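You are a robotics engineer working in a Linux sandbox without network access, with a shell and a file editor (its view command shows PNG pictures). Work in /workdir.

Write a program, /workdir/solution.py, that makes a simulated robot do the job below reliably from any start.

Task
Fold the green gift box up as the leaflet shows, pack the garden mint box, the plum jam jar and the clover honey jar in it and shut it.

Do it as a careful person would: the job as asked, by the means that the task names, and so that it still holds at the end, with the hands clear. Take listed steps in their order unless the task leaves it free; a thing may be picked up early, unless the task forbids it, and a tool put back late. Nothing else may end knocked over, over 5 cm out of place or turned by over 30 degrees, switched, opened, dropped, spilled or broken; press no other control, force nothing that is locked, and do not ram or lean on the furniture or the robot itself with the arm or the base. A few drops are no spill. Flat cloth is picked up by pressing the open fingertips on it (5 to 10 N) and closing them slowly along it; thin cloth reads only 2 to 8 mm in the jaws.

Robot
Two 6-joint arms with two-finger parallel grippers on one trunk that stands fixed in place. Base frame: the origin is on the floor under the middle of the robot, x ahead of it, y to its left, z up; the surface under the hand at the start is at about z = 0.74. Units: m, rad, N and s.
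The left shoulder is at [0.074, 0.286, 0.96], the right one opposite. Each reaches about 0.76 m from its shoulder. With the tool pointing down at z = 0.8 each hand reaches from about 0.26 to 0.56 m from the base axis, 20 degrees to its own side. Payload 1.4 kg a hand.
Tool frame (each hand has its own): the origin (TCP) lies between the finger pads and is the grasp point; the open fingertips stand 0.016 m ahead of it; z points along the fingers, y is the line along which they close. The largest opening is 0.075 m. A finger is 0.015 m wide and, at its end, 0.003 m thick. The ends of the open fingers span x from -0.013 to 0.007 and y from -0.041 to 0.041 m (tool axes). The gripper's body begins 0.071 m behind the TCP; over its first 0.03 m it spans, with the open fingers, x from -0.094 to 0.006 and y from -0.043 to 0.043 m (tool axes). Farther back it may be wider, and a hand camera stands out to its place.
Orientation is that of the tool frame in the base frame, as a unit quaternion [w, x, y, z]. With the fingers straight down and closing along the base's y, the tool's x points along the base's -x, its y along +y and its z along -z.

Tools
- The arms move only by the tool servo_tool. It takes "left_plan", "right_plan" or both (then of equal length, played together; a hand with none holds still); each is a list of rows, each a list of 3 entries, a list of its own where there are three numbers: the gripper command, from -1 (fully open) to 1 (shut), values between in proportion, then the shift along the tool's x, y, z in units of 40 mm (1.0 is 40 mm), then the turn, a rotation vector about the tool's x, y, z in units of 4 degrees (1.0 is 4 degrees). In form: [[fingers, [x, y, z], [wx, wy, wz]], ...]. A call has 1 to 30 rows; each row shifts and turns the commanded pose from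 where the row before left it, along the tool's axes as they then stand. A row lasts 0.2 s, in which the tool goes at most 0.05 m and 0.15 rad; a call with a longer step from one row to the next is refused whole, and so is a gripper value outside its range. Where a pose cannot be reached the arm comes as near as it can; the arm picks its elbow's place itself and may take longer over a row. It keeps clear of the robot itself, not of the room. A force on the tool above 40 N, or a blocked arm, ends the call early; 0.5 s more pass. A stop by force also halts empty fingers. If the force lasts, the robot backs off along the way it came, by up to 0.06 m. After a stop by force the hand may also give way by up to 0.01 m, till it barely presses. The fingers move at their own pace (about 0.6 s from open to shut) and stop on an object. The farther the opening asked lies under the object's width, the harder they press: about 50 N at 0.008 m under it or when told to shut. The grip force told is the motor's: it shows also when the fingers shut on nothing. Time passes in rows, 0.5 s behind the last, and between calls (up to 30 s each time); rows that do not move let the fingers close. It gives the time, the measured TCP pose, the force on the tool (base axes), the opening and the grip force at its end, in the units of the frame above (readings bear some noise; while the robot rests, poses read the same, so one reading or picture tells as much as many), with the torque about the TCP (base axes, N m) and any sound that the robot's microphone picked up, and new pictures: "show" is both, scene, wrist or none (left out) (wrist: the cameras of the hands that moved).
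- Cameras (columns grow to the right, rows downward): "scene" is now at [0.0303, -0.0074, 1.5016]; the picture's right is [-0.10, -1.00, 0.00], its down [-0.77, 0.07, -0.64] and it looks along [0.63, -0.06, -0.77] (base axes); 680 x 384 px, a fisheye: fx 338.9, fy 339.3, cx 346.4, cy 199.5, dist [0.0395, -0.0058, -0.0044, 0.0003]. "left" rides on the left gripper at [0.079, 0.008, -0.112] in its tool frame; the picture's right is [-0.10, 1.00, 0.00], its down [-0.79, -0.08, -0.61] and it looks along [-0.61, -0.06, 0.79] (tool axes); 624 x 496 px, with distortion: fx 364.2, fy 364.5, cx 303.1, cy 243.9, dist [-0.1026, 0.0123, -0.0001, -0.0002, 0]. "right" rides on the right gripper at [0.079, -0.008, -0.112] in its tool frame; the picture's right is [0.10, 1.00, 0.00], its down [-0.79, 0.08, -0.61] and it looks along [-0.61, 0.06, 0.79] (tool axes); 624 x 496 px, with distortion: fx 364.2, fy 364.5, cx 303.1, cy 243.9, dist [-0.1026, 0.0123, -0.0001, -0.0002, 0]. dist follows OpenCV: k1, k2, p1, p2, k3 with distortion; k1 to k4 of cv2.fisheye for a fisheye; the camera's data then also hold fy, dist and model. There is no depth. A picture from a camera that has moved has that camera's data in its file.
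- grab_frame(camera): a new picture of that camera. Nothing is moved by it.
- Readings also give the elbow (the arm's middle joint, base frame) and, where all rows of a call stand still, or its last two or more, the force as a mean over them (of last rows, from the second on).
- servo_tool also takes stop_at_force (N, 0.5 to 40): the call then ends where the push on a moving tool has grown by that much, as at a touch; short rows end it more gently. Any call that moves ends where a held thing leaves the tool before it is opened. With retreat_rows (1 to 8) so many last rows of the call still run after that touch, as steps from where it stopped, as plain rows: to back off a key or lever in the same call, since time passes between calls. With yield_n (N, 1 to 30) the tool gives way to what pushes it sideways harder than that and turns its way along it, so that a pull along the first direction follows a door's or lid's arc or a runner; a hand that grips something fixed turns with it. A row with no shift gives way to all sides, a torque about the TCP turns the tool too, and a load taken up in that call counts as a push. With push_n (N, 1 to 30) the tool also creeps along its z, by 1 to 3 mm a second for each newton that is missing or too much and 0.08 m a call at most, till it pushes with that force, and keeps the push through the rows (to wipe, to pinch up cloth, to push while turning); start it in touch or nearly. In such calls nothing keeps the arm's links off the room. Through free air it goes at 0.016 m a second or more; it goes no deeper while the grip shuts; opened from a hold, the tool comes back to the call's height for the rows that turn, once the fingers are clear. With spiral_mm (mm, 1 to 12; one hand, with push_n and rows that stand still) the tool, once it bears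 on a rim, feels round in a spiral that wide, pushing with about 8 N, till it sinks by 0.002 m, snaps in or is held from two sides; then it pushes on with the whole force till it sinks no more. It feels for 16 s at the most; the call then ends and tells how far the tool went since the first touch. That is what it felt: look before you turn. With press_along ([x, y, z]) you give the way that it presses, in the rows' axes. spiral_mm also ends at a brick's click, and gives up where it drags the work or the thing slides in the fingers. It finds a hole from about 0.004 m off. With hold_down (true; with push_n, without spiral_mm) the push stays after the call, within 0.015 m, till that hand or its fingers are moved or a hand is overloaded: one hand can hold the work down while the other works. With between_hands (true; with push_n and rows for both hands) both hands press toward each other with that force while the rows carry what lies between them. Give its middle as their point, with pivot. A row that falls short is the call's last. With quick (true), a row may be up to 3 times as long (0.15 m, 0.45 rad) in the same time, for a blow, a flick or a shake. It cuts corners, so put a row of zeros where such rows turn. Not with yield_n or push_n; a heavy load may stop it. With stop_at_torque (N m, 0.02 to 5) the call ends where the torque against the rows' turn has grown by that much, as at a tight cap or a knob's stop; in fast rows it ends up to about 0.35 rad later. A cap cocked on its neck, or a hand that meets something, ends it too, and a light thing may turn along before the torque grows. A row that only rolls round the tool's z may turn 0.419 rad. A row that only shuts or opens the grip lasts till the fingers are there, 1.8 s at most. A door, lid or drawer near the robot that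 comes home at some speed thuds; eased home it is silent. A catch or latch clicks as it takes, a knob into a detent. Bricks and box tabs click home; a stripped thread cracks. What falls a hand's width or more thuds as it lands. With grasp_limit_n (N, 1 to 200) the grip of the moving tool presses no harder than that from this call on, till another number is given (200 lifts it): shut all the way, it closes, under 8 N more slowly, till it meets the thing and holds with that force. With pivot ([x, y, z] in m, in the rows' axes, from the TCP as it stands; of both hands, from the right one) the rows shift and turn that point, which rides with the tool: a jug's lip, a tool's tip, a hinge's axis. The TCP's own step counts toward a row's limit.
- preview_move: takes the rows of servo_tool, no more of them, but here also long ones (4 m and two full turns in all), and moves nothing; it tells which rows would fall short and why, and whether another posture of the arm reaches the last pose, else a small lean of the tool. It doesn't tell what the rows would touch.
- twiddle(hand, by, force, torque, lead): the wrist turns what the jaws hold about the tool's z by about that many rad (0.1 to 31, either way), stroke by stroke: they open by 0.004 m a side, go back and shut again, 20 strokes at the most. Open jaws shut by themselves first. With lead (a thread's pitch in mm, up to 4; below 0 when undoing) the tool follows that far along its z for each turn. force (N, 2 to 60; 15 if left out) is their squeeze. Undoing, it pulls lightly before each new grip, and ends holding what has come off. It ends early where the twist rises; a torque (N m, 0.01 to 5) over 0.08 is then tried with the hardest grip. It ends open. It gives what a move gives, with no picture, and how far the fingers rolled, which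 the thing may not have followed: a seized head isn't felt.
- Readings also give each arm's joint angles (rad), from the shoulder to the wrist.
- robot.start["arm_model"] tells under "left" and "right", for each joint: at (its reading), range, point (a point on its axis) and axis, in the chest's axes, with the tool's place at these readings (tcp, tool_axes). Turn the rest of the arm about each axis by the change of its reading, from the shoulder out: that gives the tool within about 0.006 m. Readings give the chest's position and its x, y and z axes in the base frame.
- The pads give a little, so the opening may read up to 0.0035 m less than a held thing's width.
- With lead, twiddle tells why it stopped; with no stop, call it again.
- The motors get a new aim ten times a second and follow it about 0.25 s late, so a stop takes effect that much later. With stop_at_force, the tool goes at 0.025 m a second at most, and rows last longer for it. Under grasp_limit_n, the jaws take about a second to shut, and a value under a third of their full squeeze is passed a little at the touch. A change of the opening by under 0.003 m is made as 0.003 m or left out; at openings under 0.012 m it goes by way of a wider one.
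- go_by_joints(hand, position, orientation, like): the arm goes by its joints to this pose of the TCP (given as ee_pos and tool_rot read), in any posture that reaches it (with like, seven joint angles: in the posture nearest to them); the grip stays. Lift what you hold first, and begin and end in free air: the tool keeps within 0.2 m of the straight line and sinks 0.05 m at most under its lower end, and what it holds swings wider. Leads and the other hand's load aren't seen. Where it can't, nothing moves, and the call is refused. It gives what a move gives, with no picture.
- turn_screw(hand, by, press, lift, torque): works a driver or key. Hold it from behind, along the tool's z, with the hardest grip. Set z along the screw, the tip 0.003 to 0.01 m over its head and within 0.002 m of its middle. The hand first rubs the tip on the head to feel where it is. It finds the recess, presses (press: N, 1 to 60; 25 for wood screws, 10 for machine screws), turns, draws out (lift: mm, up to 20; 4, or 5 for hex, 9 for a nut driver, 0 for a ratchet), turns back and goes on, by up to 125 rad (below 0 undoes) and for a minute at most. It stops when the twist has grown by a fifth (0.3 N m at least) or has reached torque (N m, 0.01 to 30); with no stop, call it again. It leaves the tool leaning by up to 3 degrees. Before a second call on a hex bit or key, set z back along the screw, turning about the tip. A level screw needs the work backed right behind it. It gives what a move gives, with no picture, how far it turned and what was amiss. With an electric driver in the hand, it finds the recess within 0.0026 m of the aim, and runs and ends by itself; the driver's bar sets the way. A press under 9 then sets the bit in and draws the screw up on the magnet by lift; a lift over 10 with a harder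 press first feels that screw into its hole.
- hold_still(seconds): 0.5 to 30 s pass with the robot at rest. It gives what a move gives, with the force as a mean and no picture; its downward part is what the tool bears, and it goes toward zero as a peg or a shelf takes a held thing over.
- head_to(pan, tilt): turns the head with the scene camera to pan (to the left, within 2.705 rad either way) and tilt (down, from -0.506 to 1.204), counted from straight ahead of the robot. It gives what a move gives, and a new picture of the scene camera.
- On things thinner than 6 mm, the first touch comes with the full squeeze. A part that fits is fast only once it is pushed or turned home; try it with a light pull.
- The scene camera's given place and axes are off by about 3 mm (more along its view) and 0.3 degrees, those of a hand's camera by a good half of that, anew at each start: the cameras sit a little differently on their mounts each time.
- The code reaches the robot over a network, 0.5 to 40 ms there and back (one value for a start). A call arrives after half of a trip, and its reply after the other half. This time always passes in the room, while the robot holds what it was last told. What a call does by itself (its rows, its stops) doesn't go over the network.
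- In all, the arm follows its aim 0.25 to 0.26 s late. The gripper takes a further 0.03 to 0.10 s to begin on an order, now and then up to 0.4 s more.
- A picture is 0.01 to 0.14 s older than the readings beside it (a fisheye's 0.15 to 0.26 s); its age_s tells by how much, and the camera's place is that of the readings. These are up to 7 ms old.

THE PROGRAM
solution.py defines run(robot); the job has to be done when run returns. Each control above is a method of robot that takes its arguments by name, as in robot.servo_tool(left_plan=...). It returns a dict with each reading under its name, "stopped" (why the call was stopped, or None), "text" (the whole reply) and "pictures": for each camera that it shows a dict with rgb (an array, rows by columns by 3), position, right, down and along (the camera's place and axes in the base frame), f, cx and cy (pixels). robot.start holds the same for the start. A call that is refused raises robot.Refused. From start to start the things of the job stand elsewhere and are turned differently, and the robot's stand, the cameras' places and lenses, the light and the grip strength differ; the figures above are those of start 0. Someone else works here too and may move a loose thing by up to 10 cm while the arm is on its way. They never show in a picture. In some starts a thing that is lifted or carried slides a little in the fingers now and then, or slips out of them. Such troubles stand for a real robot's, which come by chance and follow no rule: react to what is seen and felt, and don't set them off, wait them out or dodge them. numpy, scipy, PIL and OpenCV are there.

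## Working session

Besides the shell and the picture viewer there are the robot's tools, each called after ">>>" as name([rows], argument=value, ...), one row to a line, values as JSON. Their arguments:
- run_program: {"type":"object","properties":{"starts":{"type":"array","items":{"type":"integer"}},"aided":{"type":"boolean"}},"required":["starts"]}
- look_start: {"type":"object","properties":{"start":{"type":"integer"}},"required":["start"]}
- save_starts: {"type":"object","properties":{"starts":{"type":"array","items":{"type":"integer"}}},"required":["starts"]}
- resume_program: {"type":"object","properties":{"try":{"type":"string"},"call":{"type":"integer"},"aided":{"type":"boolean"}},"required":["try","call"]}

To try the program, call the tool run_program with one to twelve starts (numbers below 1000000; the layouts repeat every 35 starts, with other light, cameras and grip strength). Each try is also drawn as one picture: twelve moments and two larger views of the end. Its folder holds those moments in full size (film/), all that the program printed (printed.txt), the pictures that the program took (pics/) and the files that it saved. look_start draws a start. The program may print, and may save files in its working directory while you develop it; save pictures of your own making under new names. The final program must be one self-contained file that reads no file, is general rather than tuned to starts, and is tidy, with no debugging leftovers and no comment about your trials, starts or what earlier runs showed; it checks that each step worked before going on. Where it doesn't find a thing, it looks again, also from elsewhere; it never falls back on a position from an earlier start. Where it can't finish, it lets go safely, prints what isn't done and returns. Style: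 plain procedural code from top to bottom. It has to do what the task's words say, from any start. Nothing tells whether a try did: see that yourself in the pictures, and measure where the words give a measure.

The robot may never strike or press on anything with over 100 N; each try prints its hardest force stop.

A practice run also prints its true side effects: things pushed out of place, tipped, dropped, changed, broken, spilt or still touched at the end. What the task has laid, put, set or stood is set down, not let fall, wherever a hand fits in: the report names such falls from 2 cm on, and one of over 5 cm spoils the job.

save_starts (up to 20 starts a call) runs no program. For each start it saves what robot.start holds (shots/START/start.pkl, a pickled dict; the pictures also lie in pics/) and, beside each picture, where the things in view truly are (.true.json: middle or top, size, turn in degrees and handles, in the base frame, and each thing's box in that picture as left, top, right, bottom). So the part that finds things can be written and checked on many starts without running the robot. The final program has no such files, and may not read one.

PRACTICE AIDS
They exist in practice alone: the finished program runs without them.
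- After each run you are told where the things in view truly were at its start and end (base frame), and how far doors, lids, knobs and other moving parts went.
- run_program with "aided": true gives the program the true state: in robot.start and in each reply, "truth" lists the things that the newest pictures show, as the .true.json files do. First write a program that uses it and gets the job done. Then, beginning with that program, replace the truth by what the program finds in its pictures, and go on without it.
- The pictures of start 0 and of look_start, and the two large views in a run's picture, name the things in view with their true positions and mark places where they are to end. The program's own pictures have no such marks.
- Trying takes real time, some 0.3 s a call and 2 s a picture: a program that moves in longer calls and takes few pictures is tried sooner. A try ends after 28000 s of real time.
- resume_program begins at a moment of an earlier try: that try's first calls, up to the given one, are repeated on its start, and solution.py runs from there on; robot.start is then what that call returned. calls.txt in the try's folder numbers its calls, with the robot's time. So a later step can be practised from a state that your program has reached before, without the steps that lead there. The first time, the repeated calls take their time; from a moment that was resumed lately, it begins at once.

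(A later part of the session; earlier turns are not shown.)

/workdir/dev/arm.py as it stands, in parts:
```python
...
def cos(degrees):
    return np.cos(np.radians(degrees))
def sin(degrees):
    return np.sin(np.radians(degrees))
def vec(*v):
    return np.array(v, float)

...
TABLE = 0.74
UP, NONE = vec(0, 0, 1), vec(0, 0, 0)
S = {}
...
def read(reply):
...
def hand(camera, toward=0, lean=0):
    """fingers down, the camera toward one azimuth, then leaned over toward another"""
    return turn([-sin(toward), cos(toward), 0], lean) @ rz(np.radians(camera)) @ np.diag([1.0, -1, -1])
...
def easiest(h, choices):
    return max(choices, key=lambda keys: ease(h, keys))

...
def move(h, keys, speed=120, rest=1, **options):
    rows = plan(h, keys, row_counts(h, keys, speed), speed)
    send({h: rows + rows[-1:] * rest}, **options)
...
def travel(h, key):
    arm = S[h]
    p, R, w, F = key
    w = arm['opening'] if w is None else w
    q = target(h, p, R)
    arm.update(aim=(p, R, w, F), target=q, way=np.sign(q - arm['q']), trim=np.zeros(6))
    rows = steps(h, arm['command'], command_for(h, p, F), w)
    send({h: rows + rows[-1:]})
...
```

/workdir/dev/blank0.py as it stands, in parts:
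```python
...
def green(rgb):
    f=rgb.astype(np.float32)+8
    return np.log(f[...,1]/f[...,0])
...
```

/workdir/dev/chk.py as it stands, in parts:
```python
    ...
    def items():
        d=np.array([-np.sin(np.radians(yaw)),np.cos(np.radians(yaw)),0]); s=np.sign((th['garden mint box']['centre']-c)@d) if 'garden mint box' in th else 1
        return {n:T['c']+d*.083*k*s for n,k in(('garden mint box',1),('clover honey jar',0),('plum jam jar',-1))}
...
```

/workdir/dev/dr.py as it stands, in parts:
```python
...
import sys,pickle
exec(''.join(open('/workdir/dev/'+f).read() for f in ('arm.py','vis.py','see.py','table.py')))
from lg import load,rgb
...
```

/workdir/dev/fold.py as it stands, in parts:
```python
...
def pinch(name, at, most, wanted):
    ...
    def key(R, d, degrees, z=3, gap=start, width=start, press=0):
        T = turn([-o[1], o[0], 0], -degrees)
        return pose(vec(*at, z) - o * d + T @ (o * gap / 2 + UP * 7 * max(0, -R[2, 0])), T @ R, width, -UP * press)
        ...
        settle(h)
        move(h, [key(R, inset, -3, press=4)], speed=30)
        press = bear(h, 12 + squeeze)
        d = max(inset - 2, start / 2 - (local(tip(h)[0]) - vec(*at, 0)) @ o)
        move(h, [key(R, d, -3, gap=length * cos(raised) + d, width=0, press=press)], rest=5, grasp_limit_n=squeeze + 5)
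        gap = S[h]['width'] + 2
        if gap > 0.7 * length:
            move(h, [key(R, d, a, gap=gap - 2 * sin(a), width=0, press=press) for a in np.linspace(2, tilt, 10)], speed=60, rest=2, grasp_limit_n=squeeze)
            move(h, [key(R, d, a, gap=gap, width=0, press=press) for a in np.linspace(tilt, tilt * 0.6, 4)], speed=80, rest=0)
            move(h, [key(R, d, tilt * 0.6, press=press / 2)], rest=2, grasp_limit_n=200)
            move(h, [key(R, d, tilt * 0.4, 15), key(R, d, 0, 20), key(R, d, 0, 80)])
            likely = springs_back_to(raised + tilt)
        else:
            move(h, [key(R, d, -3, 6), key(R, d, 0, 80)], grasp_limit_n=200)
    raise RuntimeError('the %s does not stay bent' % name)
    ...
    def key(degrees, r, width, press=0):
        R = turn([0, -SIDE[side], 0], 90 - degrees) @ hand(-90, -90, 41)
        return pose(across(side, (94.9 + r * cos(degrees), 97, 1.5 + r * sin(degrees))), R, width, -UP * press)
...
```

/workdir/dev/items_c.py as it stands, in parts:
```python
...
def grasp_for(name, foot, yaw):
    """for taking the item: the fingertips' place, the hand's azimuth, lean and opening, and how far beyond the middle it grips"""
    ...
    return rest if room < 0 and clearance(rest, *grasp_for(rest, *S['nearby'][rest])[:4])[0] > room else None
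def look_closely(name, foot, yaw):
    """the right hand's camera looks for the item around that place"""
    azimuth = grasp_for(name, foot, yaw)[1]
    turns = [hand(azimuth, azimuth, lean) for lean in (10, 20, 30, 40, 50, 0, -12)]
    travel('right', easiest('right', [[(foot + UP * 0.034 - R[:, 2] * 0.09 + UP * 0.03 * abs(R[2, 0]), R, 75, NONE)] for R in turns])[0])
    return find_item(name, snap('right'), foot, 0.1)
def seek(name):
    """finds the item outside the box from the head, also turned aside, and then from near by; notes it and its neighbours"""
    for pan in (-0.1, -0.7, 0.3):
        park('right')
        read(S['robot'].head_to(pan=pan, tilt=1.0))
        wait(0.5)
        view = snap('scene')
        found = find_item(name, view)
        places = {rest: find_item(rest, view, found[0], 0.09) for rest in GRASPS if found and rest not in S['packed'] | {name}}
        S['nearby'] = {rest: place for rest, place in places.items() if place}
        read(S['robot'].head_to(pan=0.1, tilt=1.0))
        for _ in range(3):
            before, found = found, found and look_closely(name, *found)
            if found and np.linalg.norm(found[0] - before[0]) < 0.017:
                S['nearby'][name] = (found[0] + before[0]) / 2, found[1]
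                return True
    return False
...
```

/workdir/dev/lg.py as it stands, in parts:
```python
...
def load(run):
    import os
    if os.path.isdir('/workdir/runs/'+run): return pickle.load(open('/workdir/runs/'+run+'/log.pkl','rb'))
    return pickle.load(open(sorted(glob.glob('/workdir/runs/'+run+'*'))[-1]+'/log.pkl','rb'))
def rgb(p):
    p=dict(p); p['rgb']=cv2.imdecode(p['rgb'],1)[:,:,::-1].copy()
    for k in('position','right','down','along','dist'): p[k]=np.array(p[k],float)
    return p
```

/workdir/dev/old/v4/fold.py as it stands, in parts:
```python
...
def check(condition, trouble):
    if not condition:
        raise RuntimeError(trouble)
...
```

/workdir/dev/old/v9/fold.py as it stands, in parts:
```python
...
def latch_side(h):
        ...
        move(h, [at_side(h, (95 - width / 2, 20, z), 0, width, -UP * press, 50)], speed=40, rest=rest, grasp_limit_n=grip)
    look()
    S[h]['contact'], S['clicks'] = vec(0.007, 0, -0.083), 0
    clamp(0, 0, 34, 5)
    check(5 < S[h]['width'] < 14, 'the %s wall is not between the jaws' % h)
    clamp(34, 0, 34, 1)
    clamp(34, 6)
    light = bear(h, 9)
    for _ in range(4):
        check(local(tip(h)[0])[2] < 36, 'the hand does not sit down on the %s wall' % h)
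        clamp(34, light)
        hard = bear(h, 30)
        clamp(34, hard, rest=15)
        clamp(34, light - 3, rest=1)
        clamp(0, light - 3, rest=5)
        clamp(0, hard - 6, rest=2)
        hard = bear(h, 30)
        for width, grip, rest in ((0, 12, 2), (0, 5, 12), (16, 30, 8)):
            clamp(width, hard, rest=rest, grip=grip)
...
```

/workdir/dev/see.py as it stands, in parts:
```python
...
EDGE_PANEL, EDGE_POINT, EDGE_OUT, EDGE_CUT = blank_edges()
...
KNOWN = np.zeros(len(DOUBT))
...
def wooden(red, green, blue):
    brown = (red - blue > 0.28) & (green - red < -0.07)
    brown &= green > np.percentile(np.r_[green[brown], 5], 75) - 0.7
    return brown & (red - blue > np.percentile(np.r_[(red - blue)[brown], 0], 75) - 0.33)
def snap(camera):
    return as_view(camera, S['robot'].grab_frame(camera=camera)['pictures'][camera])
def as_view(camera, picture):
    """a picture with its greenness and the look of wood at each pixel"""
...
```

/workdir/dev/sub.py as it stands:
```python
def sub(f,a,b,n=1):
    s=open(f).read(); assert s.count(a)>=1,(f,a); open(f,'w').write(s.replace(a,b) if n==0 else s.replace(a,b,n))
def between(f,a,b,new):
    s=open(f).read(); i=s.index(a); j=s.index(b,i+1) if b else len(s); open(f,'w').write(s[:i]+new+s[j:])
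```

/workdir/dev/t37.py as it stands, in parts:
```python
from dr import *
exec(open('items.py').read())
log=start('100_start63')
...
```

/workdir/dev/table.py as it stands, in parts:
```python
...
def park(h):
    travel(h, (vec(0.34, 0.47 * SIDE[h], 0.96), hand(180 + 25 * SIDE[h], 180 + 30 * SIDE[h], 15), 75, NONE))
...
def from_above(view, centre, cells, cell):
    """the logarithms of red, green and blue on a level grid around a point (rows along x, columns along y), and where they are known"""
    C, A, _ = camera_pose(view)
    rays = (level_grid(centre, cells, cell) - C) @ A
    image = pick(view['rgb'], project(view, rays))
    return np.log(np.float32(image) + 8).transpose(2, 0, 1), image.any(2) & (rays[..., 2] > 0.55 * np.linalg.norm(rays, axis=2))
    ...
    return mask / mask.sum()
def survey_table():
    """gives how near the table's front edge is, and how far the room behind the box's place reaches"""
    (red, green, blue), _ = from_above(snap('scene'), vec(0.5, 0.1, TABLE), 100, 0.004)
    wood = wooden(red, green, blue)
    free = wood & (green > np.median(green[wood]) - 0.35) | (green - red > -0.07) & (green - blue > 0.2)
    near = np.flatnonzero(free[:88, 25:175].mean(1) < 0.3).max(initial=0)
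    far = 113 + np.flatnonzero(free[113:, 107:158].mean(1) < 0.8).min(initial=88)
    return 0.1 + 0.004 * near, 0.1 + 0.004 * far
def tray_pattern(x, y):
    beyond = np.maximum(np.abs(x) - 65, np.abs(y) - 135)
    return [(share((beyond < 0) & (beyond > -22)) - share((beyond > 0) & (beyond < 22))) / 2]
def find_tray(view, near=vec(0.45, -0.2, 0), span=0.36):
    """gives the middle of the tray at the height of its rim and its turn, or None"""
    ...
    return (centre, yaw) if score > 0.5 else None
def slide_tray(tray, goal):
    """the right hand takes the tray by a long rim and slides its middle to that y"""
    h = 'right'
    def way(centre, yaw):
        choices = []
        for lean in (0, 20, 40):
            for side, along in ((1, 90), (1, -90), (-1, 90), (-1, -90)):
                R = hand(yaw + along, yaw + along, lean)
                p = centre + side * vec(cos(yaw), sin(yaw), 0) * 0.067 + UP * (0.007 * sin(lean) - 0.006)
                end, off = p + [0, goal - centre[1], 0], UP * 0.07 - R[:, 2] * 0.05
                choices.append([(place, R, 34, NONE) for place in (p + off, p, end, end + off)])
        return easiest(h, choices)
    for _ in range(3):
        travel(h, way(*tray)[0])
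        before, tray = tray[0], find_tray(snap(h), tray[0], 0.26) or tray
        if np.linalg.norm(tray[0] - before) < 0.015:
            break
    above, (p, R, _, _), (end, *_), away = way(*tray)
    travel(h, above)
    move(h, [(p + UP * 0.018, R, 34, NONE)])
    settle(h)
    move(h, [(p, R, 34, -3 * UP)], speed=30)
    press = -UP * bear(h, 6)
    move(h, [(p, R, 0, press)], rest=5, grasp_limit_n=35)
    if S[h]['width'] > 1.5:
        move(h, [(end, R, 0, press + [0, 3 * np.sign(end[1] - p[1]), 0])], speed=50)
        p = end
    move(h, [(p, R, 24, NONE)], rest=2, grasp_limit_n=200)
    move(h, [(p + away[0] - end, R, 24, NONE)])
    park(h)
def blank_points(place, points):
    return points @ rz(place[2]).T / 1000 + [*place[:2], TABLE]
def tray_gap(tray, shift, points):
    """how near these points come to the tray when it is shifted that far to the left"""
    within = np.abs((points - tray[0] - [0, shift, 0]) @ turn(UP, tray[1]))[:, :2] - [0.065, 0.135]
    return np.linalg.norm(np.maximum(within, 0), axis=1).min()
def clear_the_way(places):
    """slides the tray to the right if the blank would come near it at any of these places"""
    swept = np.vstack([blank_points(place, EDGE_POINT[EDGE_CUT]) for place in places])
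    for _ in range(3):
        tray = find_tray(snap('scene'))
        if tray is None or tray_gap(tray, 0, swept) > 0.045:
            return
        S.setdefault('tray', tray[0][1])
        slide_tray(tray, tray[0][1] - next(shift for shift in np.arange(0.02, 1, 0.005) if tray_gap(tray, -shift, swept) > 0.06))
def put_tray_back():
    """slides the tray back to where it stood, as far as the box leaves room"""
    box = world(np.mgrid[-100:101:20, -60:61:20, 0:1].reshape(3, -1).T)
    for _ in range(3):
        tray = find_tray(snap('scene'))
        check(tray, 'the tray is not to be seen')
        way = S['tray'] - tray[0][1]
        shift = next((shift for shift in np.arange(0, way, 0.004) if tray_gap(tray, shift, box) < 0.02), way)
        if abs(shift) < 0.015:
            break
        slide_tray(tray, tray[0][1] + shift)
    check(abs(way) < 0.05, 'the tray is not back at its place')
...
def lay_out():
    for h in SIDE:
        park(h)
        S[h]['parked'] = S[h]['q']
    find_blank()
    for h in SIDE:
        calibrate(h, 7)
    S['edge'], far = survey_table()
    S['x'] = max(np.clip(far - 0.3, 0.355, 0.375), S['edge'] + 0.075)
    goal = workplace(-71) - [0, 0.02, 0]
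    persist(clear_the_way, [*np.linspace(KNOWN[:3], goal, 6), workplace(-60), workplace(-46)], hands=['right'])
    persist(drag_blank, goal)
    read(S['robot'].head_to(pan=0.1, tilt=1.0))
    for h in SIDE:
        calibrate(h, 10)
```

```bash
cd /workdir/dev && cp items_c.py items.py && rm items_b.py items_c.py items_d.py && python3 - <<'E'
from sub import *
between('table.py','def survey_table():','def tray_pattern','''def survey_table():
    """gives the x of the table's front edge, the x to which the room behind the box's place reaches, and the y of the table's right edge"""
    (red, green, blue), _ = from_above(snap('scene'), vec(0.5, 0.1, TABLE), 160, 0.004)
    wood = wooden(red, green, blue)
    free = (wood & (green > np.median(green[60:261, 60:261][wood[60:261, 60:261]]) - 0.35) | (green - red > -0.07) & (green - blue > 0.2))[60:261]
    near = np.flatnonzero(free[:88, 85:235].mean(1) < 0.3).max(initial=0)
    far = 113 + np.flatnonzero(free[113:, 167:218].mean(1) < 0.8).min(initial=88)
    side = np.flatnonzero(free[60:160, :135].mean(0) < 0.1).max(initial=0)
    return 0.1 + 0.004 * near, 0.1 + 0.004 * far, -0.54 + 0.004 * side
''')
sub('table.py',"S['edge'], far = survey_table()","S['edge'], far, S['side'] = survey_table()",1)
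between('table.py','def slide_tray(tray, goal):',"    move(h, [(p + UP * 0.018, R, 34, NONE)])",'''def slide_tray(tray, goal):
    """the right hand takes the tray by a long rim and slides its middle to that y, unless it finds that the tray has been moved"""
    h, (centre, yaw), choices = 'right', tray, []
    for lean, side, along in itertools.product((0, 20, 40), (1, -1), (90, -90)):
        R = hand(yaw + along, yaw + along, lean)
        p = centre + side * vec(cos(yaw), sin(yaw), 0) * 0.067 + UP * (0.007 * sin(lean) - 0.006)
        end, off = p + [0, goal - centre[1], 0], UP * 0.07 - R[:, 2] * 0.05
        choices.append([(place, R, 34, NONE) for place in (p + off, p, end, end + off)])
    above, (p, R, _, _), (end, *_), away = easiest(h, choices)
    travel(h, above)
    seen = find_tray(snap(h), centre, 0.26)
    if seen and np.linalg.norm(seen[0] - centre) > 0.015:
        park(h)
        seen = find_tray(snap('scene'))
        if not seen or np.linalg.norm(seen[0] - centre) > 0.01:
            return
        travel(h, above)
''')
between('table.py','def clear_the_way(places):','def put_tray_back','''def clear_the_way(places):
    """slides the tray to the right if the blank would come near it at any of these places; the less far, the nearer the table's edge is"""
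    swept = np.vstack([blank_points(place, EDGE_POINT[EDGE_CUT]) for place in places])
    for _ in range(4):
        tray = find_tray(snap('scene'))
        if tray is None:
            return
        (_, y, _), yaw = tray
        room = y - 0.135 * abs(cos(yaw)) - 0.065 * abs(sin(yaw)) - S['side']
        if tray_gap(tray, 0, swept) > (0.045 if room > 0.02 else 0.028):
            return
        least, best = (next(shift for shift in np.arange(0.02, 1, 0.005) if tray_gap(tray, -shift, swept) > gap) for gap in (0.038, 0.06))
        S.setdefault('tray', y)
        slide_tray(tray, y - np.clip(room, least, best))
''')
sub('table.py',"""    for _ in range(3):
        tray = find_tray(snap('scene'))
        check(tray,""","""    for _ in range(4):
        tray = find_tray(snap('scene'))
        check(tray,""",1)
sub('items.py','''def look_closely(name, foot, yaw):
    """the right hand's camera looks for the item around that place"""
    azimuth = grasp_for(name, foot, yaw)[1]
    turns = [hand(azimuth, azimuth, lean) for lean in (10, 20, 30, 40, 50, 0, -12)]
''','''def look_closely(name, foot, yaw, swings):
    """the right hand's camera looks for the item around that place, facing as for the grasp but for one of these swings"""
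    azimuth = grasp_for(name, foot, yaw)[1]
    turns = [hand(azimuth + swing, azimuth + swing, lean) for swing in swings for lean in (10, 20, 30, 40, 50, 0, -12)]
''',1)
sub('items.py',"for pan in (-0.1, -0.7, 0.3):","for pan, swings in ((-0.1, [0]), (-0.7, [30, -30]), (0.3, [-45, 45])):",1)
sub('items.py',"look_closely(name, *found)","look_closely(name, *found, swings)",1)
sub('fold.py',"""            move(h, [key(R, d, a, gap=gap, width=0, press=press) for a in np.linspace(tilt, tilt * 0.6, 4)], speed=80, rest=0)
            move(h, [key(R, d, tilt * 0.6, press=press / 2)], rest=2, grasp_limit_n=200)
""","""            move(h, [key(R, d, tilt * part, gap=gap, width=0, press=press * part) for part in np.linspace(1, 0.6, 4)], speed=80, rest=0)
            move(h, [key(R, d, tilt * 0.6, press=press / 3)], rest=2, grasp_limit_n=200)
""",1)
E
cat > t42.py <<'E'
from dr import *
import dr
data=pickle.load(open('surv.pkl','rb'))
for n,(run,k,p) in data.items():
    KNOWN[:]=k; v=as_view('scene',rgb(p)); dr.snap=lambda c:v
    old=re.search(r'\ntable \[(.*?)\]',open('/workdir/runs/%s/out.txt'%run).read())[1].split()
    r=survey_table(); print(n,np.round((r[:2]-vec(*old))*1000),round(r[2]*1000),end='; ')
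E
python3 t42.py; sed -n '/def slide_tray/,/^def blank_points/p' table.py | tail -14
```

```text
0 [0. 0.] -516; 1 [0. 0.] -512; 2 [0. 0.] -464; 3 [0. 0.] -540; 4 [0. 0.] -512; 5 [ 0. -4.] -460; 6 [0. 0.] -412; 7 [0. 0.] -360; 8 [0. 0.] -464; 9 [0. 0.] -464; 10 [0. 0.] -412; 11 [ 0. -0.] -412; 12 [0. 0.] -412; 13 [0. 0.] -540; 14 [0. 0.] -464; 15 [ 0. -4.] -364; 16 [0. 0.] -464; 17 [0. 0.] -408; 18 [0. 0.] -412; 19 [0. 0.] -540; 20 [0. 0.] -460; 21 [0. 0.] -512; 22 [ 0. -0.] -360; 23 [0. 0.] -464; 24 [0. 0.] -412; 25 [0. 0.] -512; 26 [ 0. -4.] -360; 27 [0. 0.] -368; 28 [0. 0.] -364; 29 [0. 0.] -460; 30 [ 0. -0.] -364; 31 [0. 0.] -464; 32 [0. 0.] -364; 33 [ 0. -4.] -416; 34 [0. 0.] -408;             return
        travel(h, above)
    move(h, [(p + UP * 0.018, R, 34, NONE)])
    settle(h)
    move(h, [(p, R, 34, -3 * UP)], speed=30)
    press = -UP * bear(h, 6)
    move(h, [(p, R, 0, press)], rest=5, grasp_limit_n=35)
    if S[h]['width'] > 1.5:
        move(h, [(end, R, 0, press + [0, 3 * np.sign(end[1] - p[1]), 0])], speed=50)
        p = end
    move(h, [(p, R, 24, NONE)], rest=2, grasp_limit_n=200)
    move(h, [(p + away[0] - end, R, 24, NONE)])
    park(h)
def blank_points(place, points):
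```

```bash
cd /workdir/dev && python3 - <<'E'
from sub import *
sub('table.py',"""    wood = wooden(red, green, blue)
    free = (wood & (green > np.median(green[60:261, 60:261][wood[60:261, 60:261]]) - 0.35) | (green - red > -0.07) & (green - blue > 0.2))[60:261]
""","""    wood, middle = wooden(red, green, blue), np.s_[60:261, 60:261]
    bright = green > np.median(green[middle][wood[middle]]) - 0.35
    free = (wood & bright | (green - red > -0.07) & (green - blue > 0.2))[60:261]
""",1)
E
python3 t42.py | cut -c1-200; ./mk tidy; mkdir -p old/v12; cp arm.py vis.py see.py table.py fold.py items.py lid.py main.py old/v12/
```

```text
0 [0. 0.] -516; 1 [0. 0.] -512; 2 [0. 0.] -464; 3 [0. 0.] -540; 4 [0. 0.] -512; 5 [ 0. -4.] -460; 6 [0. 0.] -412; 7 [0. 0.] -360; 8 [0. 0.] -464; 9 [0. 0.] -464; 10 [0. 0.] -412; 11 [ 0. -0.] -412; 12
```

>>> run_program(starts=[42,50,57,61,98], aided=true)

```text
start 42: the program ran to its end; ended at 1278 s after 1135 calls; force stops 0; side effects: none; picture: runs/101_start42/film.png
truly, at the start (base frame, m): green gift box middle [0.343, 0.3, 0.741], turned -101.0 degrees; garden mint box middle [0.371, -0.236, 0.758], turned -172.0 degrees; green gift box inside top [0.346, 0.299, 0.743], turned -101.0 degrees; plum jam jar middle [0.348, -0.072, 0.764], turned -172.0 degrees; clover honey jar middle [0.36, -0.154, 0.764], turned -172.0 degrees; green gift box right outer wall middle [0.318, 0.172, 0.741], turned to -0.0 degrees (shut 90.0, open 0.0); green gift box right wall top middle [0.311, 0.138, 0.741], turned to 0.0 degrees (shut 90.0, open 0.0); green gift box right back ear middle [0.407, 0.164, 0.741], turned to 0.0 degrees (shut 90.0, open 0.0); green gift box right front ear middle [0.232,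 0.198, 0.741], turned to -0.0 degrees (shut 90.0, open 0.0); green gift box right inner wall middle [0.305, 0.104, 0.741], turned to 0.0 degrees (shut 90.0, open 0.0); preserves tray middle [0.36, -0.156, 0.745], turned -172.0 degrees; green gift box back wall middle [0.432, 0.283, 0.741], turned to -0.0 degrees (shut 90.0, open 0.0); green gift box front wall middle [0.254, 0.317, 0.741], turned to 0.0 degrees (shut 90.0, open 0.0); green gift box right lid wing middle [0.498, 0.157, 0.741], turned to 0.0 degrees (shut 90.0, open 0.0); green gift box lid middle [0.519, 0.266, 0.741], turned to -0.0 degrees (shut 90.0, open 0.0); green gift box left outer wall middle [0.367, 0.428, 0.741], turned to -0.0 degrees (shut 90.0, open 0.0)
truly, at the end (base frame, m): green gift box middle [0.42, 0.166, 0.741], turned -86.0 degrees; garden mint box middle [0.439, 0.124, 0.756], turned -176.0 degrees; clover honey jar middle [0.413, 0.205, 0.762], turned 168.0 degrees; green gift box left wall top middle [0.414, 0.261, 0.805], turned to 87.8 degrees (shut 90.0, open 0.0); green gift box left outer wall middle [0.414, 0.264, 0.773], turned to 89.6 degrees (shut 90.0, open 0.0); green gift box left inner wall middle [0.414, 0.257, 0.774], turned to 91.6 degrees (shut 90.0, open 0.0); green gift box left lid wing middle [0.415, 0.251, 0.779], turned to 94.0 degrees (shut 90.0, open 0.0); green gift box lid middle [0.421, 0.166, 0.802], turned to 91.1 degrees (shut 90.0, open 0.0); green gift box front wall middle [0.361, 0.162, 0.773], turned to 89.2 degrees (shut 90.0, open 0.0); preserves tray middle [0.371, -0.16, 0.745], turned -172.0 degrees; green gift box right wall top middle [0.427, 0.071, 0.805], turned to 87.0 degrees (shut 90.0, open 0.0)
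truly, parts that move: green gift box right outer wall turns from 90 (shut) to 0 (open) degrees: -0 at the start, -0.1 to 90.4 on the way, 89.6 at the end; green gift box right wall top turns from 90 (shut) to 0 (open) degrees: 0 at the start, -0.3 to 89.7 on the way, 87 at the end; green gift box right back ear turns from 90 (shut) to 0 (open) degrees: 0 at the start, 0 to 149.2 on the way, 89.5 at the end; green gift box right front ear turns from 90 (shut) to 0 (open) degrees: -0 at the start, -45.3 to 152.1 on the way, 89.5 at the end; green gift box right inner wall turns from 90 (shut) to 0 (open) degrees: 0 at the start, 0 to 139 on the way, 92.3 at the end; green gift box back wall turns from 90 (shut) to 0 (open) degrees: -0 at the start, -0.1 to 91.2 on the way, 91.2 at the end; green gift box front wall turns from 90 (shut) to 0 (open) degrees: 0 at the start, 0 to 151.4 on the way, 89.2 at the end; green gift box right lid wing turns from 90 (shut) to 0 (open) degrees: 0 at the start, -2.9 to 172 on the way, 101.6 at the end

start 50: the program ran to its end; ended at 1345 s after 1178 calls; force stops 0; side effects: none; picture: runs/101_start50/film.png
truly, at the start (base frame, m): green gift box middle [0.328, 0.26, 0.741], turned -89.0 degrees; garden mint box middle [0.312, -0.044, 0.758], turned 11.0 degrees; green gift box inside top [0.332, 0.26, 0.743], turned -89.0 degrees; plum jam jar middle [0.343, -0.207, 0.764], turned 11.0 degrees; clover honey jar middle [0.328, -0.125, 0.764], turned 11.0 degrees; preserves tray middle [0.327, -0.123, 0.745], turned 11.0 degrees; green gift box right inner wall middle [0.333, 0.061, 0.741], turned to 0.0 degrees (shut 90.0, open 0.0); green gift box right wall top middle [0.332, 0.095, 0.741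], turned to 0.0 degrees (shut 90.0, open 0.0); green gift box right front ear middle [0.242, 0.136, 0.741], turned to -0.0 degrees (shut 90.0, open 0.0); green gift box right outer wall middle [0.332, 0.13, 0.741], turned to -0.0 degrees (shut 90.0, open 0.0); green gift box front wall middle [0.238, 0.258, 0.741], turned to 0.0 degrees (shut 90.0, open 0.0); green gift box back wall middle [0.419, 0.262, 0.741], turned to -0.0 degrees (shut 90.0, open 0.0); green gift box left outer wall middle [0.325, 0.39, 0.741], turned to -0.0 degrees (shut 90.0, open 0.0); green gift box left front ear middle [0.236, 0.379, 0.741], turned to -0.0 degrees (shut 90.0, open 0.0); green gift box right back ear middle [0.421, 0.141, 0.741], turned to 0.0 degrees (shut 90.0, open 0.0); green gift box left back ear middle [0.414, 0.383, 0.741], turned to 0.0 degrees (shut 90.0, open 0.0)
truly, at the end (base frame, m): green gift box middle [0.414, 0.169, 0.741], turned -88.0 degrees; clover honey jar middle [0.401, 0.206, 0.762], turned -43.0 degrees; green gift box left wall top middle [0.41, 0.264, 0.805], turned to 88.0 degrees (shut 90.0, open 0.0); green gift box left outer wall middle [0.41, 0.267, 0.773], turned to 89.6 degrees (shut 90.0, open 0.0); green gift box left lid wing middle [0.411, 0.256, 0.779], turned to 89.1 degrees (shut 90.0, open 0.0); green gift box lid middle [0.414, 0.169, 0.802], turned to 91.1 degrees (shut 90.0, open 0.0); green gift box front wall middle [0.354, 0.166, 0.773], turned to 89.2 degrees (shut 90.0, open 0.0); green gift box tuck flap middle [0.357, 0.167, 0.772], turned to 88.5 degrees (shut 90.0, open 0.0); preserves tray middle [0.339, -0.135, 0.745], turned 10.0 degrees; green gift box right wall top middle [0.418, 0.074, 0.805], turned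 to 86.5 degrees (shut 90.0, open 0.0)
truly, parts that move: green gift box right inner wall turns from 90 (shut) to 0 (open) degrees: 0 at the start, 0 to 140.8 on the way, 92.8 at the end; green gift box right wall top turns from 90 (shut) to 0 (open) degrees: 0 at the start, -1.2 to 90.1 on the way, 86.5 at the end; green gift box right front ear turns from 90 (shut) to 0 (open) degrees: -0 at the start, -68.1 to 156.8 on the way, 89.5 at the end; green gift box right outer wall turns from 90 (shut) to 0 (open) degrees: -0 at the start, -0 to 90.4 on the way, 89.6 at the end; green gift box front wall turns from 90 (shut) to 0 (open) degrees: 0 at the start, 0 to 157.9 on the way, 89.2 at the end; green gift box back wall turns from 90 (shut) to 0 (open) degrees: -0 at the start, -0.2 to 91.2 on the way, 91.2 at the end; green gift box left outer wall turns from 90 (shut) to 0 (open) degrees: -0 at the start, -0 to 90.5 on the way, 89.6 at the end; green gift box left front ear turns from 90 (shut) to 0 (open) degrees: -0 at the start, -68.1 to 154.6 on the way, 89.5 at the end

start 57: the program ran to its end; ended at 1052 s after 923 calls; force stops 0; side effects: gift tray was pushed out of place; picture: runs/101_start57/film.png
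truly, at the start (base frame, m): green gift box middle [0.391, 0.318, 0.741], turned -124.0 degrees; garden mint box middle [0.277, -0.127, 0.758], turned 128.0 degrees; green gift box inside top [0.394, 0.316, 0.743], turned -124.0 degrees; plum jam jar middle [0.409, -0.026, 0.764], turned 128.0 degrees; clover honey jar middle [0.343, -0.076, 0.764], turned 128.0 degrees; preserves tray middle [0.341, -0.078, 0.745], turned 128.0 degrees; green gift box front wall middle [0.316, 0.368, 0.741], turned to 0.0 degrees (shut 90.0, open 0.0); green gift box right inner wall middle [0.279, 0.153, 0.741], turned to 0.0 degrees (shut 90.0, open 0.0); green gift box right front ear middle [0.249, 0.268, 0.741], turned to -0.0 degrees (shut 90.0, open 0.0); green gift box right outer wall middle [0.318, 0.21, 0.741], turned to -0.0 degrees (shut 90.0, open 0.0); green gift box right wall top middle [0.298, 0.181, 0.741], turned to 0.0 degrees (shut 90.0, open 0.0); green gift box right back ear middle [0.397, 0.167, 0.741], turned to 0.0 degrees (shut 90.0, open 0.0); green gift box back wall middle [0.466, 0.267, 0.741], turned to -0.0 degrees (shut 90.0, open 0.0); green gift box left front ear middle [0.385, 0.468, 0.741], turned to -0.0 degrees (shut 90.0, open 0.0); green gift box right lid wing middle [0.478, 0.125, 0.741], turned to 0.0 degrees (shut 90.0, open 0.0); green gift box left outer wall middle [0.464, 0.425, 0.741], turned to -0.0 degrees (shut 90.0, open 0.0)
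truly, at the end (base frame, m): green gift box middle [0.394, 0.117, 0.741], turned -82.0 degrees; garden mint box middle [0.414, 0.078, 0.756], turned -172.0 degrees; green gift box inside top [0.398, 0.118, 0.743], turned -82.0 degrees; plum jam jar middle [0.428, 0.134, 0.762], turned 124.0 degrees; clover honey jar middle [0.345, -0.251, 0.764], turned 128.0 degrees; green gift box left lid wing middle [0.441, 0.235, 0.863], turned to -1.9 degrees (shut 90.0, open 0.0); green gift box left wall top middle [0.381, 0.212, 0.805], turned to 89.3 degrees (shut 90.0, open 0.0); preserves tray middle [0.344, -0.252, 0.745], turned 128.0 degrees; green gift box left front ear middle [0.349, 0.207, 0.772], turned to 89.5 degrees (shut 90.0, open 0.0); green gift box left inner wall middle [0.382, 0.208, 0.774], turned to 90.1 degrees (shut 90.0, open 0.0); green gift box left back ear middle [0.414, 0.216, 0.772], turned to 89.5 degrees (shut 90.0, open 0.0); green gift box tuck flap middle [0.458, 0.126, 0.947], turned to -1.2 degrees (shut 90.0, open 0.0); green gift box lid middle [0.455, 0.125, 0.862], turned to -1.0 degrees (shut 90.0, open 0.0); green gift box front wall middle [0.335, 0.109, 0.773], turned to 89.3 degrees (shut 90.0, open 0.0); green gift box back wall middle [0.453, 0.125, 0.773], turned to 89.3 degrees (shut 90.0, open 0.0)
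truly, parts that move: green gift box front wall turns from 90 (shut) to 0 (open) degrees: 0 at the start, 0 to 143 on the way, 89.3 at the end; green gift box right inner wall turns from 90 (shut) to 0 (open) degrees: 0 at the start, 0 to 138.5 on the way, 90.7 at the end; green gift box right front ear turns from 90 (shut) to 0 (open) degrees: -0 at the start, -18.3 to 156.3 on the way, 89.5 at the end; green gift box right outer wall turns from 90 (shut) to 0 (open) degrees: -0 at the start, -0 to 90.7 on the way, 89.6 at the end; green gift box right wall top turns from 90 (shut) to 0 (open) degrees: 0 at the start, -0.3 to 89.9 on the way, 88.7 at the end; green gift box right back ear turns from 90 (shut) to 0 (open) degrees: 0 at the start, 0 to 149 on the way, 89.5 at the end; green gift box back wall turns from 90 (shut) to 0 (open) degrees: -0 at the start, -0.2 to 91.2 on the way, 89.3 at the end; green gift box left front ear turns from 90 (shut) to 0 (open) degrees: -0 at the start, -18.3 to 155.4 on the way, 89.5 at the end
RuntimeError: the clover honey jar is not in the box

start 61: the program ran to its end; ended at 1350 s after 1172 calls; force stops 0; side effects: none; picture: runs/101_start61/film.png
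truly, at the start (base frame, m): green gift box middle [0.489, 0.353, 0.741], turned -135.0 degrees; garden mint box middle [0.372, 0.013, 0.758], turned 56.0 degrees; green gift box inside top [0.492, 0.35, 0.743], turned -135.0 degrees; plum jam jar middle [0.51, -0.08, 0.764], turned 56.0 degrees; clover honey jar middle [0.441, -0.033, 0.764], turned 56.0 degrees; green gift box right front ear middle [0.341, 0.329, 0.741], turned to -0.0 degrees (shut 90.0, open 0.0); green gift box right inner wall middle [0.35, 0.211, 0.741], turned to 0.0 degrees (shut 90.0, open 0.0); green gift box right wall top middle [0.374, 0.235, 0.741], turned to 0.0 degrees (shut 90.0, open 0.0); green gift box right outer wall middle [0.398, 0.26, 0.741], turned to -0.0 degrees (shut 90.0, open 0.0); green gift box right back ear middle [0.468, 0.204, 0.741], turned to 0.0 degrees (shut 90.0, open 0.0); green gift box front wall middle [0.425, 0.416, 0.741], turned to 0.0 degrees (shut 90.0, open 0.0); green gift box back wall middle [0.554, 0.289, 0.741], turned to -0.0 degrees (shut 90.0, open 0.0); green gift box right lid wing middle [0.54, 0.148, 0.741], turned to 0.0 degrees (shut 90.0, open 0.0); green gift box left front ear middle [0.511, 0.502, 0.741], turned to -0.0 degrees (shut 90.0, open 0.0); green gift box lid middle [0.617, 0.227, 0.741], turned to -0.0 degrees (shut 90.0, open 0.0); preserves tray middle [0.439, -0.032, 0.745], turned 56.0 degrees
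truly, at the end (base frame, m): green gift box middle [0.409, 0.172, 0.741], turned -88.0 degrees; garden mint box middle [0.415, 0.13, 0.756], turned 3.0 degrees; clover honey jar middle [0.398, 0.211, 0.762], turned 51.0 degrees; preserves tray middle [0.44, -0.082, 0.745], turned 57.0 degrees; green gift box right wall top middle [0.413, 0.077, 0.805], turned to 86.0 degrees (shut 90.0, open 0.0); green gift box right outer wall middle [0.413, 0.073, 0.773], turned to 89.6 degrees (shut 90.0, open 0.0); green gift box right inner wall middle [0.413, 0.08, 0.774], turned to 93.3 degrees (shut 90.0, open 0.0); green gift box right lid wing middle [0.413, 0.089, 0.779], turned to 99.7 degrees (shut 90.0, open 0.0); green gift box lid middle [0.41, 0.172, 0.802], turned to 91.1 degrees (shut 90.0, open 0.0); green gift box back wall middle [0.468, 0.174, 0.773], turned to 91.2 degrees (shut 90.0, open 0.0); green gift box tuck flap middle [0.353, 0.17, 0.772], turned to 88.5 degrees (shut 90.0, open 0.0); green gift box front wall middle [0.35, 0.17, 0.773], turned to 89.2 degrees (shut 90.0, open 0.0); green gift box left wall top middle [0.406, 0.267, 0.805], turned to 88.0 degrees (shut 90.0, open 0.0); green gift box left outer wall middle [0.406, 0.27, 0.773], turned to 89.6 degrees (shut 90.0, open 0.0); green gift box left inner wall middle [0.406, 0.263, 0.774], turned to 91.4 degrees (shut 90.0, open 0.0); green gift box left lid wing middle [0.407, 0.255, 0.779], turned to 98.3 degrees (shut 90.0, open 0.0)
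truly, parts that move: green gift box right front ear turns from 90 (shut) to 0 (open) degrees: -0 at the start, -46.1 to 156.9 on the way, 89.5 at the end; green gift box right inner wall turns from 90 (shut) to 0 (open) degrees: 0 at the start, 0 to 140.5 on the way, 93.3 at the end; green gift box right wall top turns from 90 (shut) to 0 (open) degrees: 0 at the start, -0.7 to 89.9 on the way, 86 at the end; green gift box right outer wall turns from 90 (shut) to 0 (open) degrees: -0 at the start, -0.1 to 90.4 on the way, 89.6 at the end; green gift box right back ear turns from 90 (shut) to 0 (open) degrees: 0 at the start, 0 to 148.8 on the way, 89.5 at the end; green gift box front wall turns from 90 (shut) to 0 (open) degrees: 0 at the start, 0 to 151.6 on the way, 89.2 at the end; green gift box back wall turns from 90 (shut) to 0 (open) degrees: -0 at the start, -0.2 to 91.2 on the way, 91.2 at the end; green gift box right lid wing turns from 90 (shut) to 0 (open) degrees: 0 at the start, -0.4 to 170.3 on the way, 99.7 at the end
RuntimeError: the tray is not back at its place

start 98: the program ran to its end; ended at 1289 s after 1053 calls; force stops 0; side effects: none; picture: runs/101_start98/film.png
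truly, at the start (base frame, m): green gift box middle [0.466, 0.299, 0.741], turned -109.0 degrees; garden mint box middle [0.408, -0.206, 0.758], turned 167.0 degrees; green gift box inside top [0.47, 0.298, 0.743], turned -109.0 degrees; plum jam jar middle [0.446, -0.044, 0.764], turned 167.0 degrees; clover honey jar middle [0.427, -0.125, 0.764], turned 167.0 degrees; green gift box right front ear middle [0.342, 0.214, 0.741], turned to -0.0 degrees (shut 90.0, open 0.0); green gift box front wall middle [0.381, 0.329, 0.741], turned to 0.0 degrees (shut 90.0, open 0.0); preserves tray middle [0.427, -0.127, 0.745], turned 167.0 degrees; green gift box right outer wall middle [0.424, 0.176, 0.741], turned to -0.0 degrees (shut 90.0, open 0.0); green gift box right wall top middle [0.412, 0.143, 0.741], turned to 0.0 degrees (shut 90.0, open 0.0); green gift box right inner wall middle [0.401, 0.111, 0.741], turned to 0.0 degrees (shut 90.0, open 0.0); green gift box right back ear middle [0.511, 0.156, 0.741], turned to 0.0 degrees (shut 90.0, open 0.0); green gift box left front ear middle [0.421, 0.443, 0.741], turned to -0.0 degrees (shut 90.0, open 0.0); green gift box back wall middle [0.552, 0.27, 0.741], turned to -0.0 degrees (shut 90.0, open 0.0); green gift box left outer wall middle [0.508, 0.422, 0.741], turned to -0.0 degrees (shut 90.0, open 0.0); green gift box left wall top middle [0.52, 0.455, 0.741], turned to 0.0 degrees (shut 90.0, open 0.0)
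truly, at the end (base frame, m): green gift box middle [0.414, 0.178, 0.741], turned -85.0 degrees; garden mint box middle [0.426, 0.14, 0.756], turned -174.0 degrees; clover honey jar middle [0.4, 0.216, 0.762], turned 166.0 degrees; green gift box left wall top middle [0.405, 0.273, 0.805], turned to 87.9 degrees (shut 90.0, open 0.0); green gift box left outer wall middle [0.405, 0.276, 0.773], turned to 89.6 degrees (shut 90.0, open 0.0); green gift box left lid wing middle [0.407, 0.265, 0.779], turned to 89.4 degrees (shut 90.0, open 0.0); green gift box lid middle [0.414, 0.178, 0.802], turned to 91.1 degrees (shut 90.0, open 0.0); green gift box front wall middle [0.355, 0.172, 0.773], turned to 89.2 degrees (shut 90.0, open 0.0); green gift box tuck flap middle [0.358, 0.173, 0.772], turned to 88.5 degrees (shut 90.0, open 0.0); preserves tray middle [0.411, -0.136, 0.745], turned 166.0 degrees; green gift box right wall top middle [0.422, 0.083, 0.805], turned to 86.1 degrees (shut 90.0, open 0.0); green gift box right inner wall middle [0.422, 0.087, 0.774], turned to 93.2 degrees (shut 90.0, open 0.0); green gift box right outer wall middle [0.422, 0.08, 0.773], turned to 89.6 degrees (shut 90.0, open 0.0)
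truly, parts that move: green gift box right front ear turns from 90 (shut) to 0 (open) degrees: -0 at the start, -27.9 to 154.5 on the way, 89.5 at the end; green gift box front wall turns from 90 (shut) to 0 (open) degrees: 0 at the start, 0 to 146.9 on the way, 89.2 at the end; green gift box right outer wall turns from 90 (shut) to 0 (open) degrees: -0 at the start, -0 to 90.4 on the way, 89.6 at the end; green gift box right wall top turns from 90 (shut) to 0 (open) degrees: 0 at the start, -1 to 89.7 on the way, 86.1 at the end; green gift box right inner wall turns from 90 (shut) to 0 (open) degrees: 0 at the start, 0 to 140.4 on the way, 93.2 at the end; green gift box right back ear turns from 90 (shut) to 0 (open) degrees: 0 at the start, 0 to 149.3 on the way, 89.5 at the end; green gift box left front ear turns from 90 (shut) to 0 (open) degrees: -0 at the start, -27.9 to 153.6 on the way, 89.5 at the end; green gift box back wall turns from 90 (shut) to 0 (open) degrees: -0 at the start, -0.2 to 91.2 on the way, 91.2 at the end
```

```bash
cd /workdir/dev && ./sm 101; for r in ../runs/101*; do echo "$(basename $r | cut -d t -f3):$(sed -n '/MARK ears/,/MARK front/p' $r/out.txt | grep -c 'pinch:24') $(grep -c 'pinch:24' $r/out.txt)" $(grep "^tray" $r/out.txt | sed -E 's/  +/ /g; s/ ?\[ ?/[/g; s/array//; s/np.float64//' | awk '{print substr($2,1,1),$4}' | tr -d ',' | tr '\n' ' '); done
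```

```text
== 101_start42
plum 0 clove 0 clove 0 
== 101_start50
plum 0 clove 0 clove 0 
== 101_start57
2 Trying again, as the clover honey jar is not in the box
1  raise RuntimeError(trouble)
1 RuntimeError: the clover honey jar is not in the box
clove 0 clove 0 clove 0 
== 101_start61
1 ! #90 drag_blank:31 left hand out of reach, approached as far as the arm can: row 1 (row 1: the arm would meet the robot's body; short by 0.003 m and 
1 ! #110 drag_blank:33 left hand out of reach, approached as far as the arm can: row 1 (row 1: the arm would meet the robot's body; short by 0.006 m and
2 Trying again, as the tray is not back at its place
1  raise RuntimeError(trouble)
1 RuntimeError: the tray is not back at its place
plum 0 clove 0 clove 0 
== 101_start98
plum 0 clove 0 clove 0 
42:3 10 s -0.155 r -0.153 s -0.262 s -0.262 r -0.26 s -0.16
50:2 9 s r -0.123 s -0.253 s -0.254 r -0.254 s -0.135
57:2 9 s -0.073 r -0.025 s -0.073 s -0.248
61:2 9 s -0.035 r -0.037 s -0.247 s -0.247 r -0.249 s -0.085 s -0.087 s -0.087
98:2 9 s -0.13 r -0.055 s -0.13 s -0.253 s -0.253 r -0.249 s -0.153 r -0.15 s
```

```bash
cd /workdir/dev && wc -l *.py | tail -30 && ls ../runs/101_start57 ../runs/101_start57/pics | head -30 && grep -n ^item ../runs/101_start57/out.txt | head -30
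```

```text
    13 t30.py
    12 t31.py
    12 t32.py
    11 t33.py
    14 t34.py
    16 t35.py
    17 t36.py
     9 t37.py
    16 t38.py
    25 t39.py
    13 t4.py
    18 t40.py
    15 t41.py
     7 t42.py
    16 t5.py
    12 t6.py
     9 t7.py
    20 t8.py
     7 t9.py
   221 table.py
    18 tabs.py
    11 tq.py
    13 tv.py
    12 v1.py
    39 v2.py
    35 v3.py
    36 v4.py
    31 vis.py
    31 vis0.py
  3875 total
../runs/101_start57:
calls.txt
film
film.png
log.pkl
marks.pkl
out.txt
pics
printed.txt
solution.py

../runs/101_start57/pics:
000_left.json
000_left.png
000_right.json
000_right.png
000_scene.json
000_scene.png
005_scene.json
005_scene.png
007_scene.json
007_scene.png
008_scene.json
008_scene.png
009_scene.json
009_scene.png
011_left.json
011_left.png
014_left.json
014_left.png
427:item #709 garde s 0.63 ('err', array([1., 6.]), -2) true [0.28, -0.302, 0.758] 0
428:item #709 plum  s 0.00 None true [0.41, -0.199, 0.764] 0
429:item #709 clove s 0.15 None true [0.345, -0.251, 0.764] 0
430:item #713 garde r 1.02 ('err', array([2., 5.]), -2) true [0.28, -0.302, 0.758] 0
434:item #721 garde r 0.44 None true [0.28, -0.302, 0.758] 0
447:item #741 garde s 0.61 ('err', array([-2., -4.]), -5) true [0.335, -0.104, 0.753] 0
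448:item #741 plum  s 0.59 ('err', array([2., 4.]), '') true [0.41, -0.199, 0.764] 0
449:item #741 clove s 0.13 None true [0.345, -0.251, 0.764] 0
450:item #745 garde r 1.06 ('err', array([0., 0.]), -3) true [0.335, -0.104, 0.753] 0
454:item #752 garde r 0.92 ('err', array([ 1., -7.]), 1) true [0.335, -0.104, 0.753] 0
471:item #776 garde s 0.83 ('err', array([-1.,  5.]), -2) true [41.  9. 16.] 0
473:item #782 plum  s 0.59 ('err', array([2., 4.]), '') true [0.41, -0.199, 0.764] 0
474:item #782 clove s 0.13 None true [0.345, -0.251, 0.764] 0
475:item #786 plum  r 0.85 ('err', array([2., 3.]), '') true [0.41, -0.199, 0.764] 0
479:item #795 plum  r 0.58 ('err', array([5., 7.]), '') true [0.41, -0.199, 0.764] 0
496:item #825 plum  s 0.78 ('err', array([2., 3.]), '') true [-8. 29. 22.] 0
498:item #831 clove s 0.11 None true [0.345, -0.251, 0.764] 0
499:item #837 clove s 0.15 None true [0.345, -0.251, 0.764] 0
500:item #843 clove s 0.13 None true [0.345, -0.251, 0.764] 0
502:item #847 clove s 0.17 None true [ 363. -104.   24.] 0
512:item #869 clove s 0.12 None true [0.345, -0.251, 0.764] 0
513:item #875 clove s 0.14 None true [0.345, -0.251, 0.764] 0
514:item #881 clove s 0.13 None true [0.345, -0.251, 0.764] 0
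516:item #885 clove s 0.17 None true [ 363. -103.   24.] 0
526:item #907 clove s 0.10 None true [0.345, -0.251, 0.764] 0
527:item #913 clove s 0.15 None true [0.345, -0.251, 0.764] 0
528:item #919 clove s 0.13 None true [0.345, -0.251, 0.764] 0
530:item #923 clove s 0.17 None true [ 363. -103.   24.] 0
```

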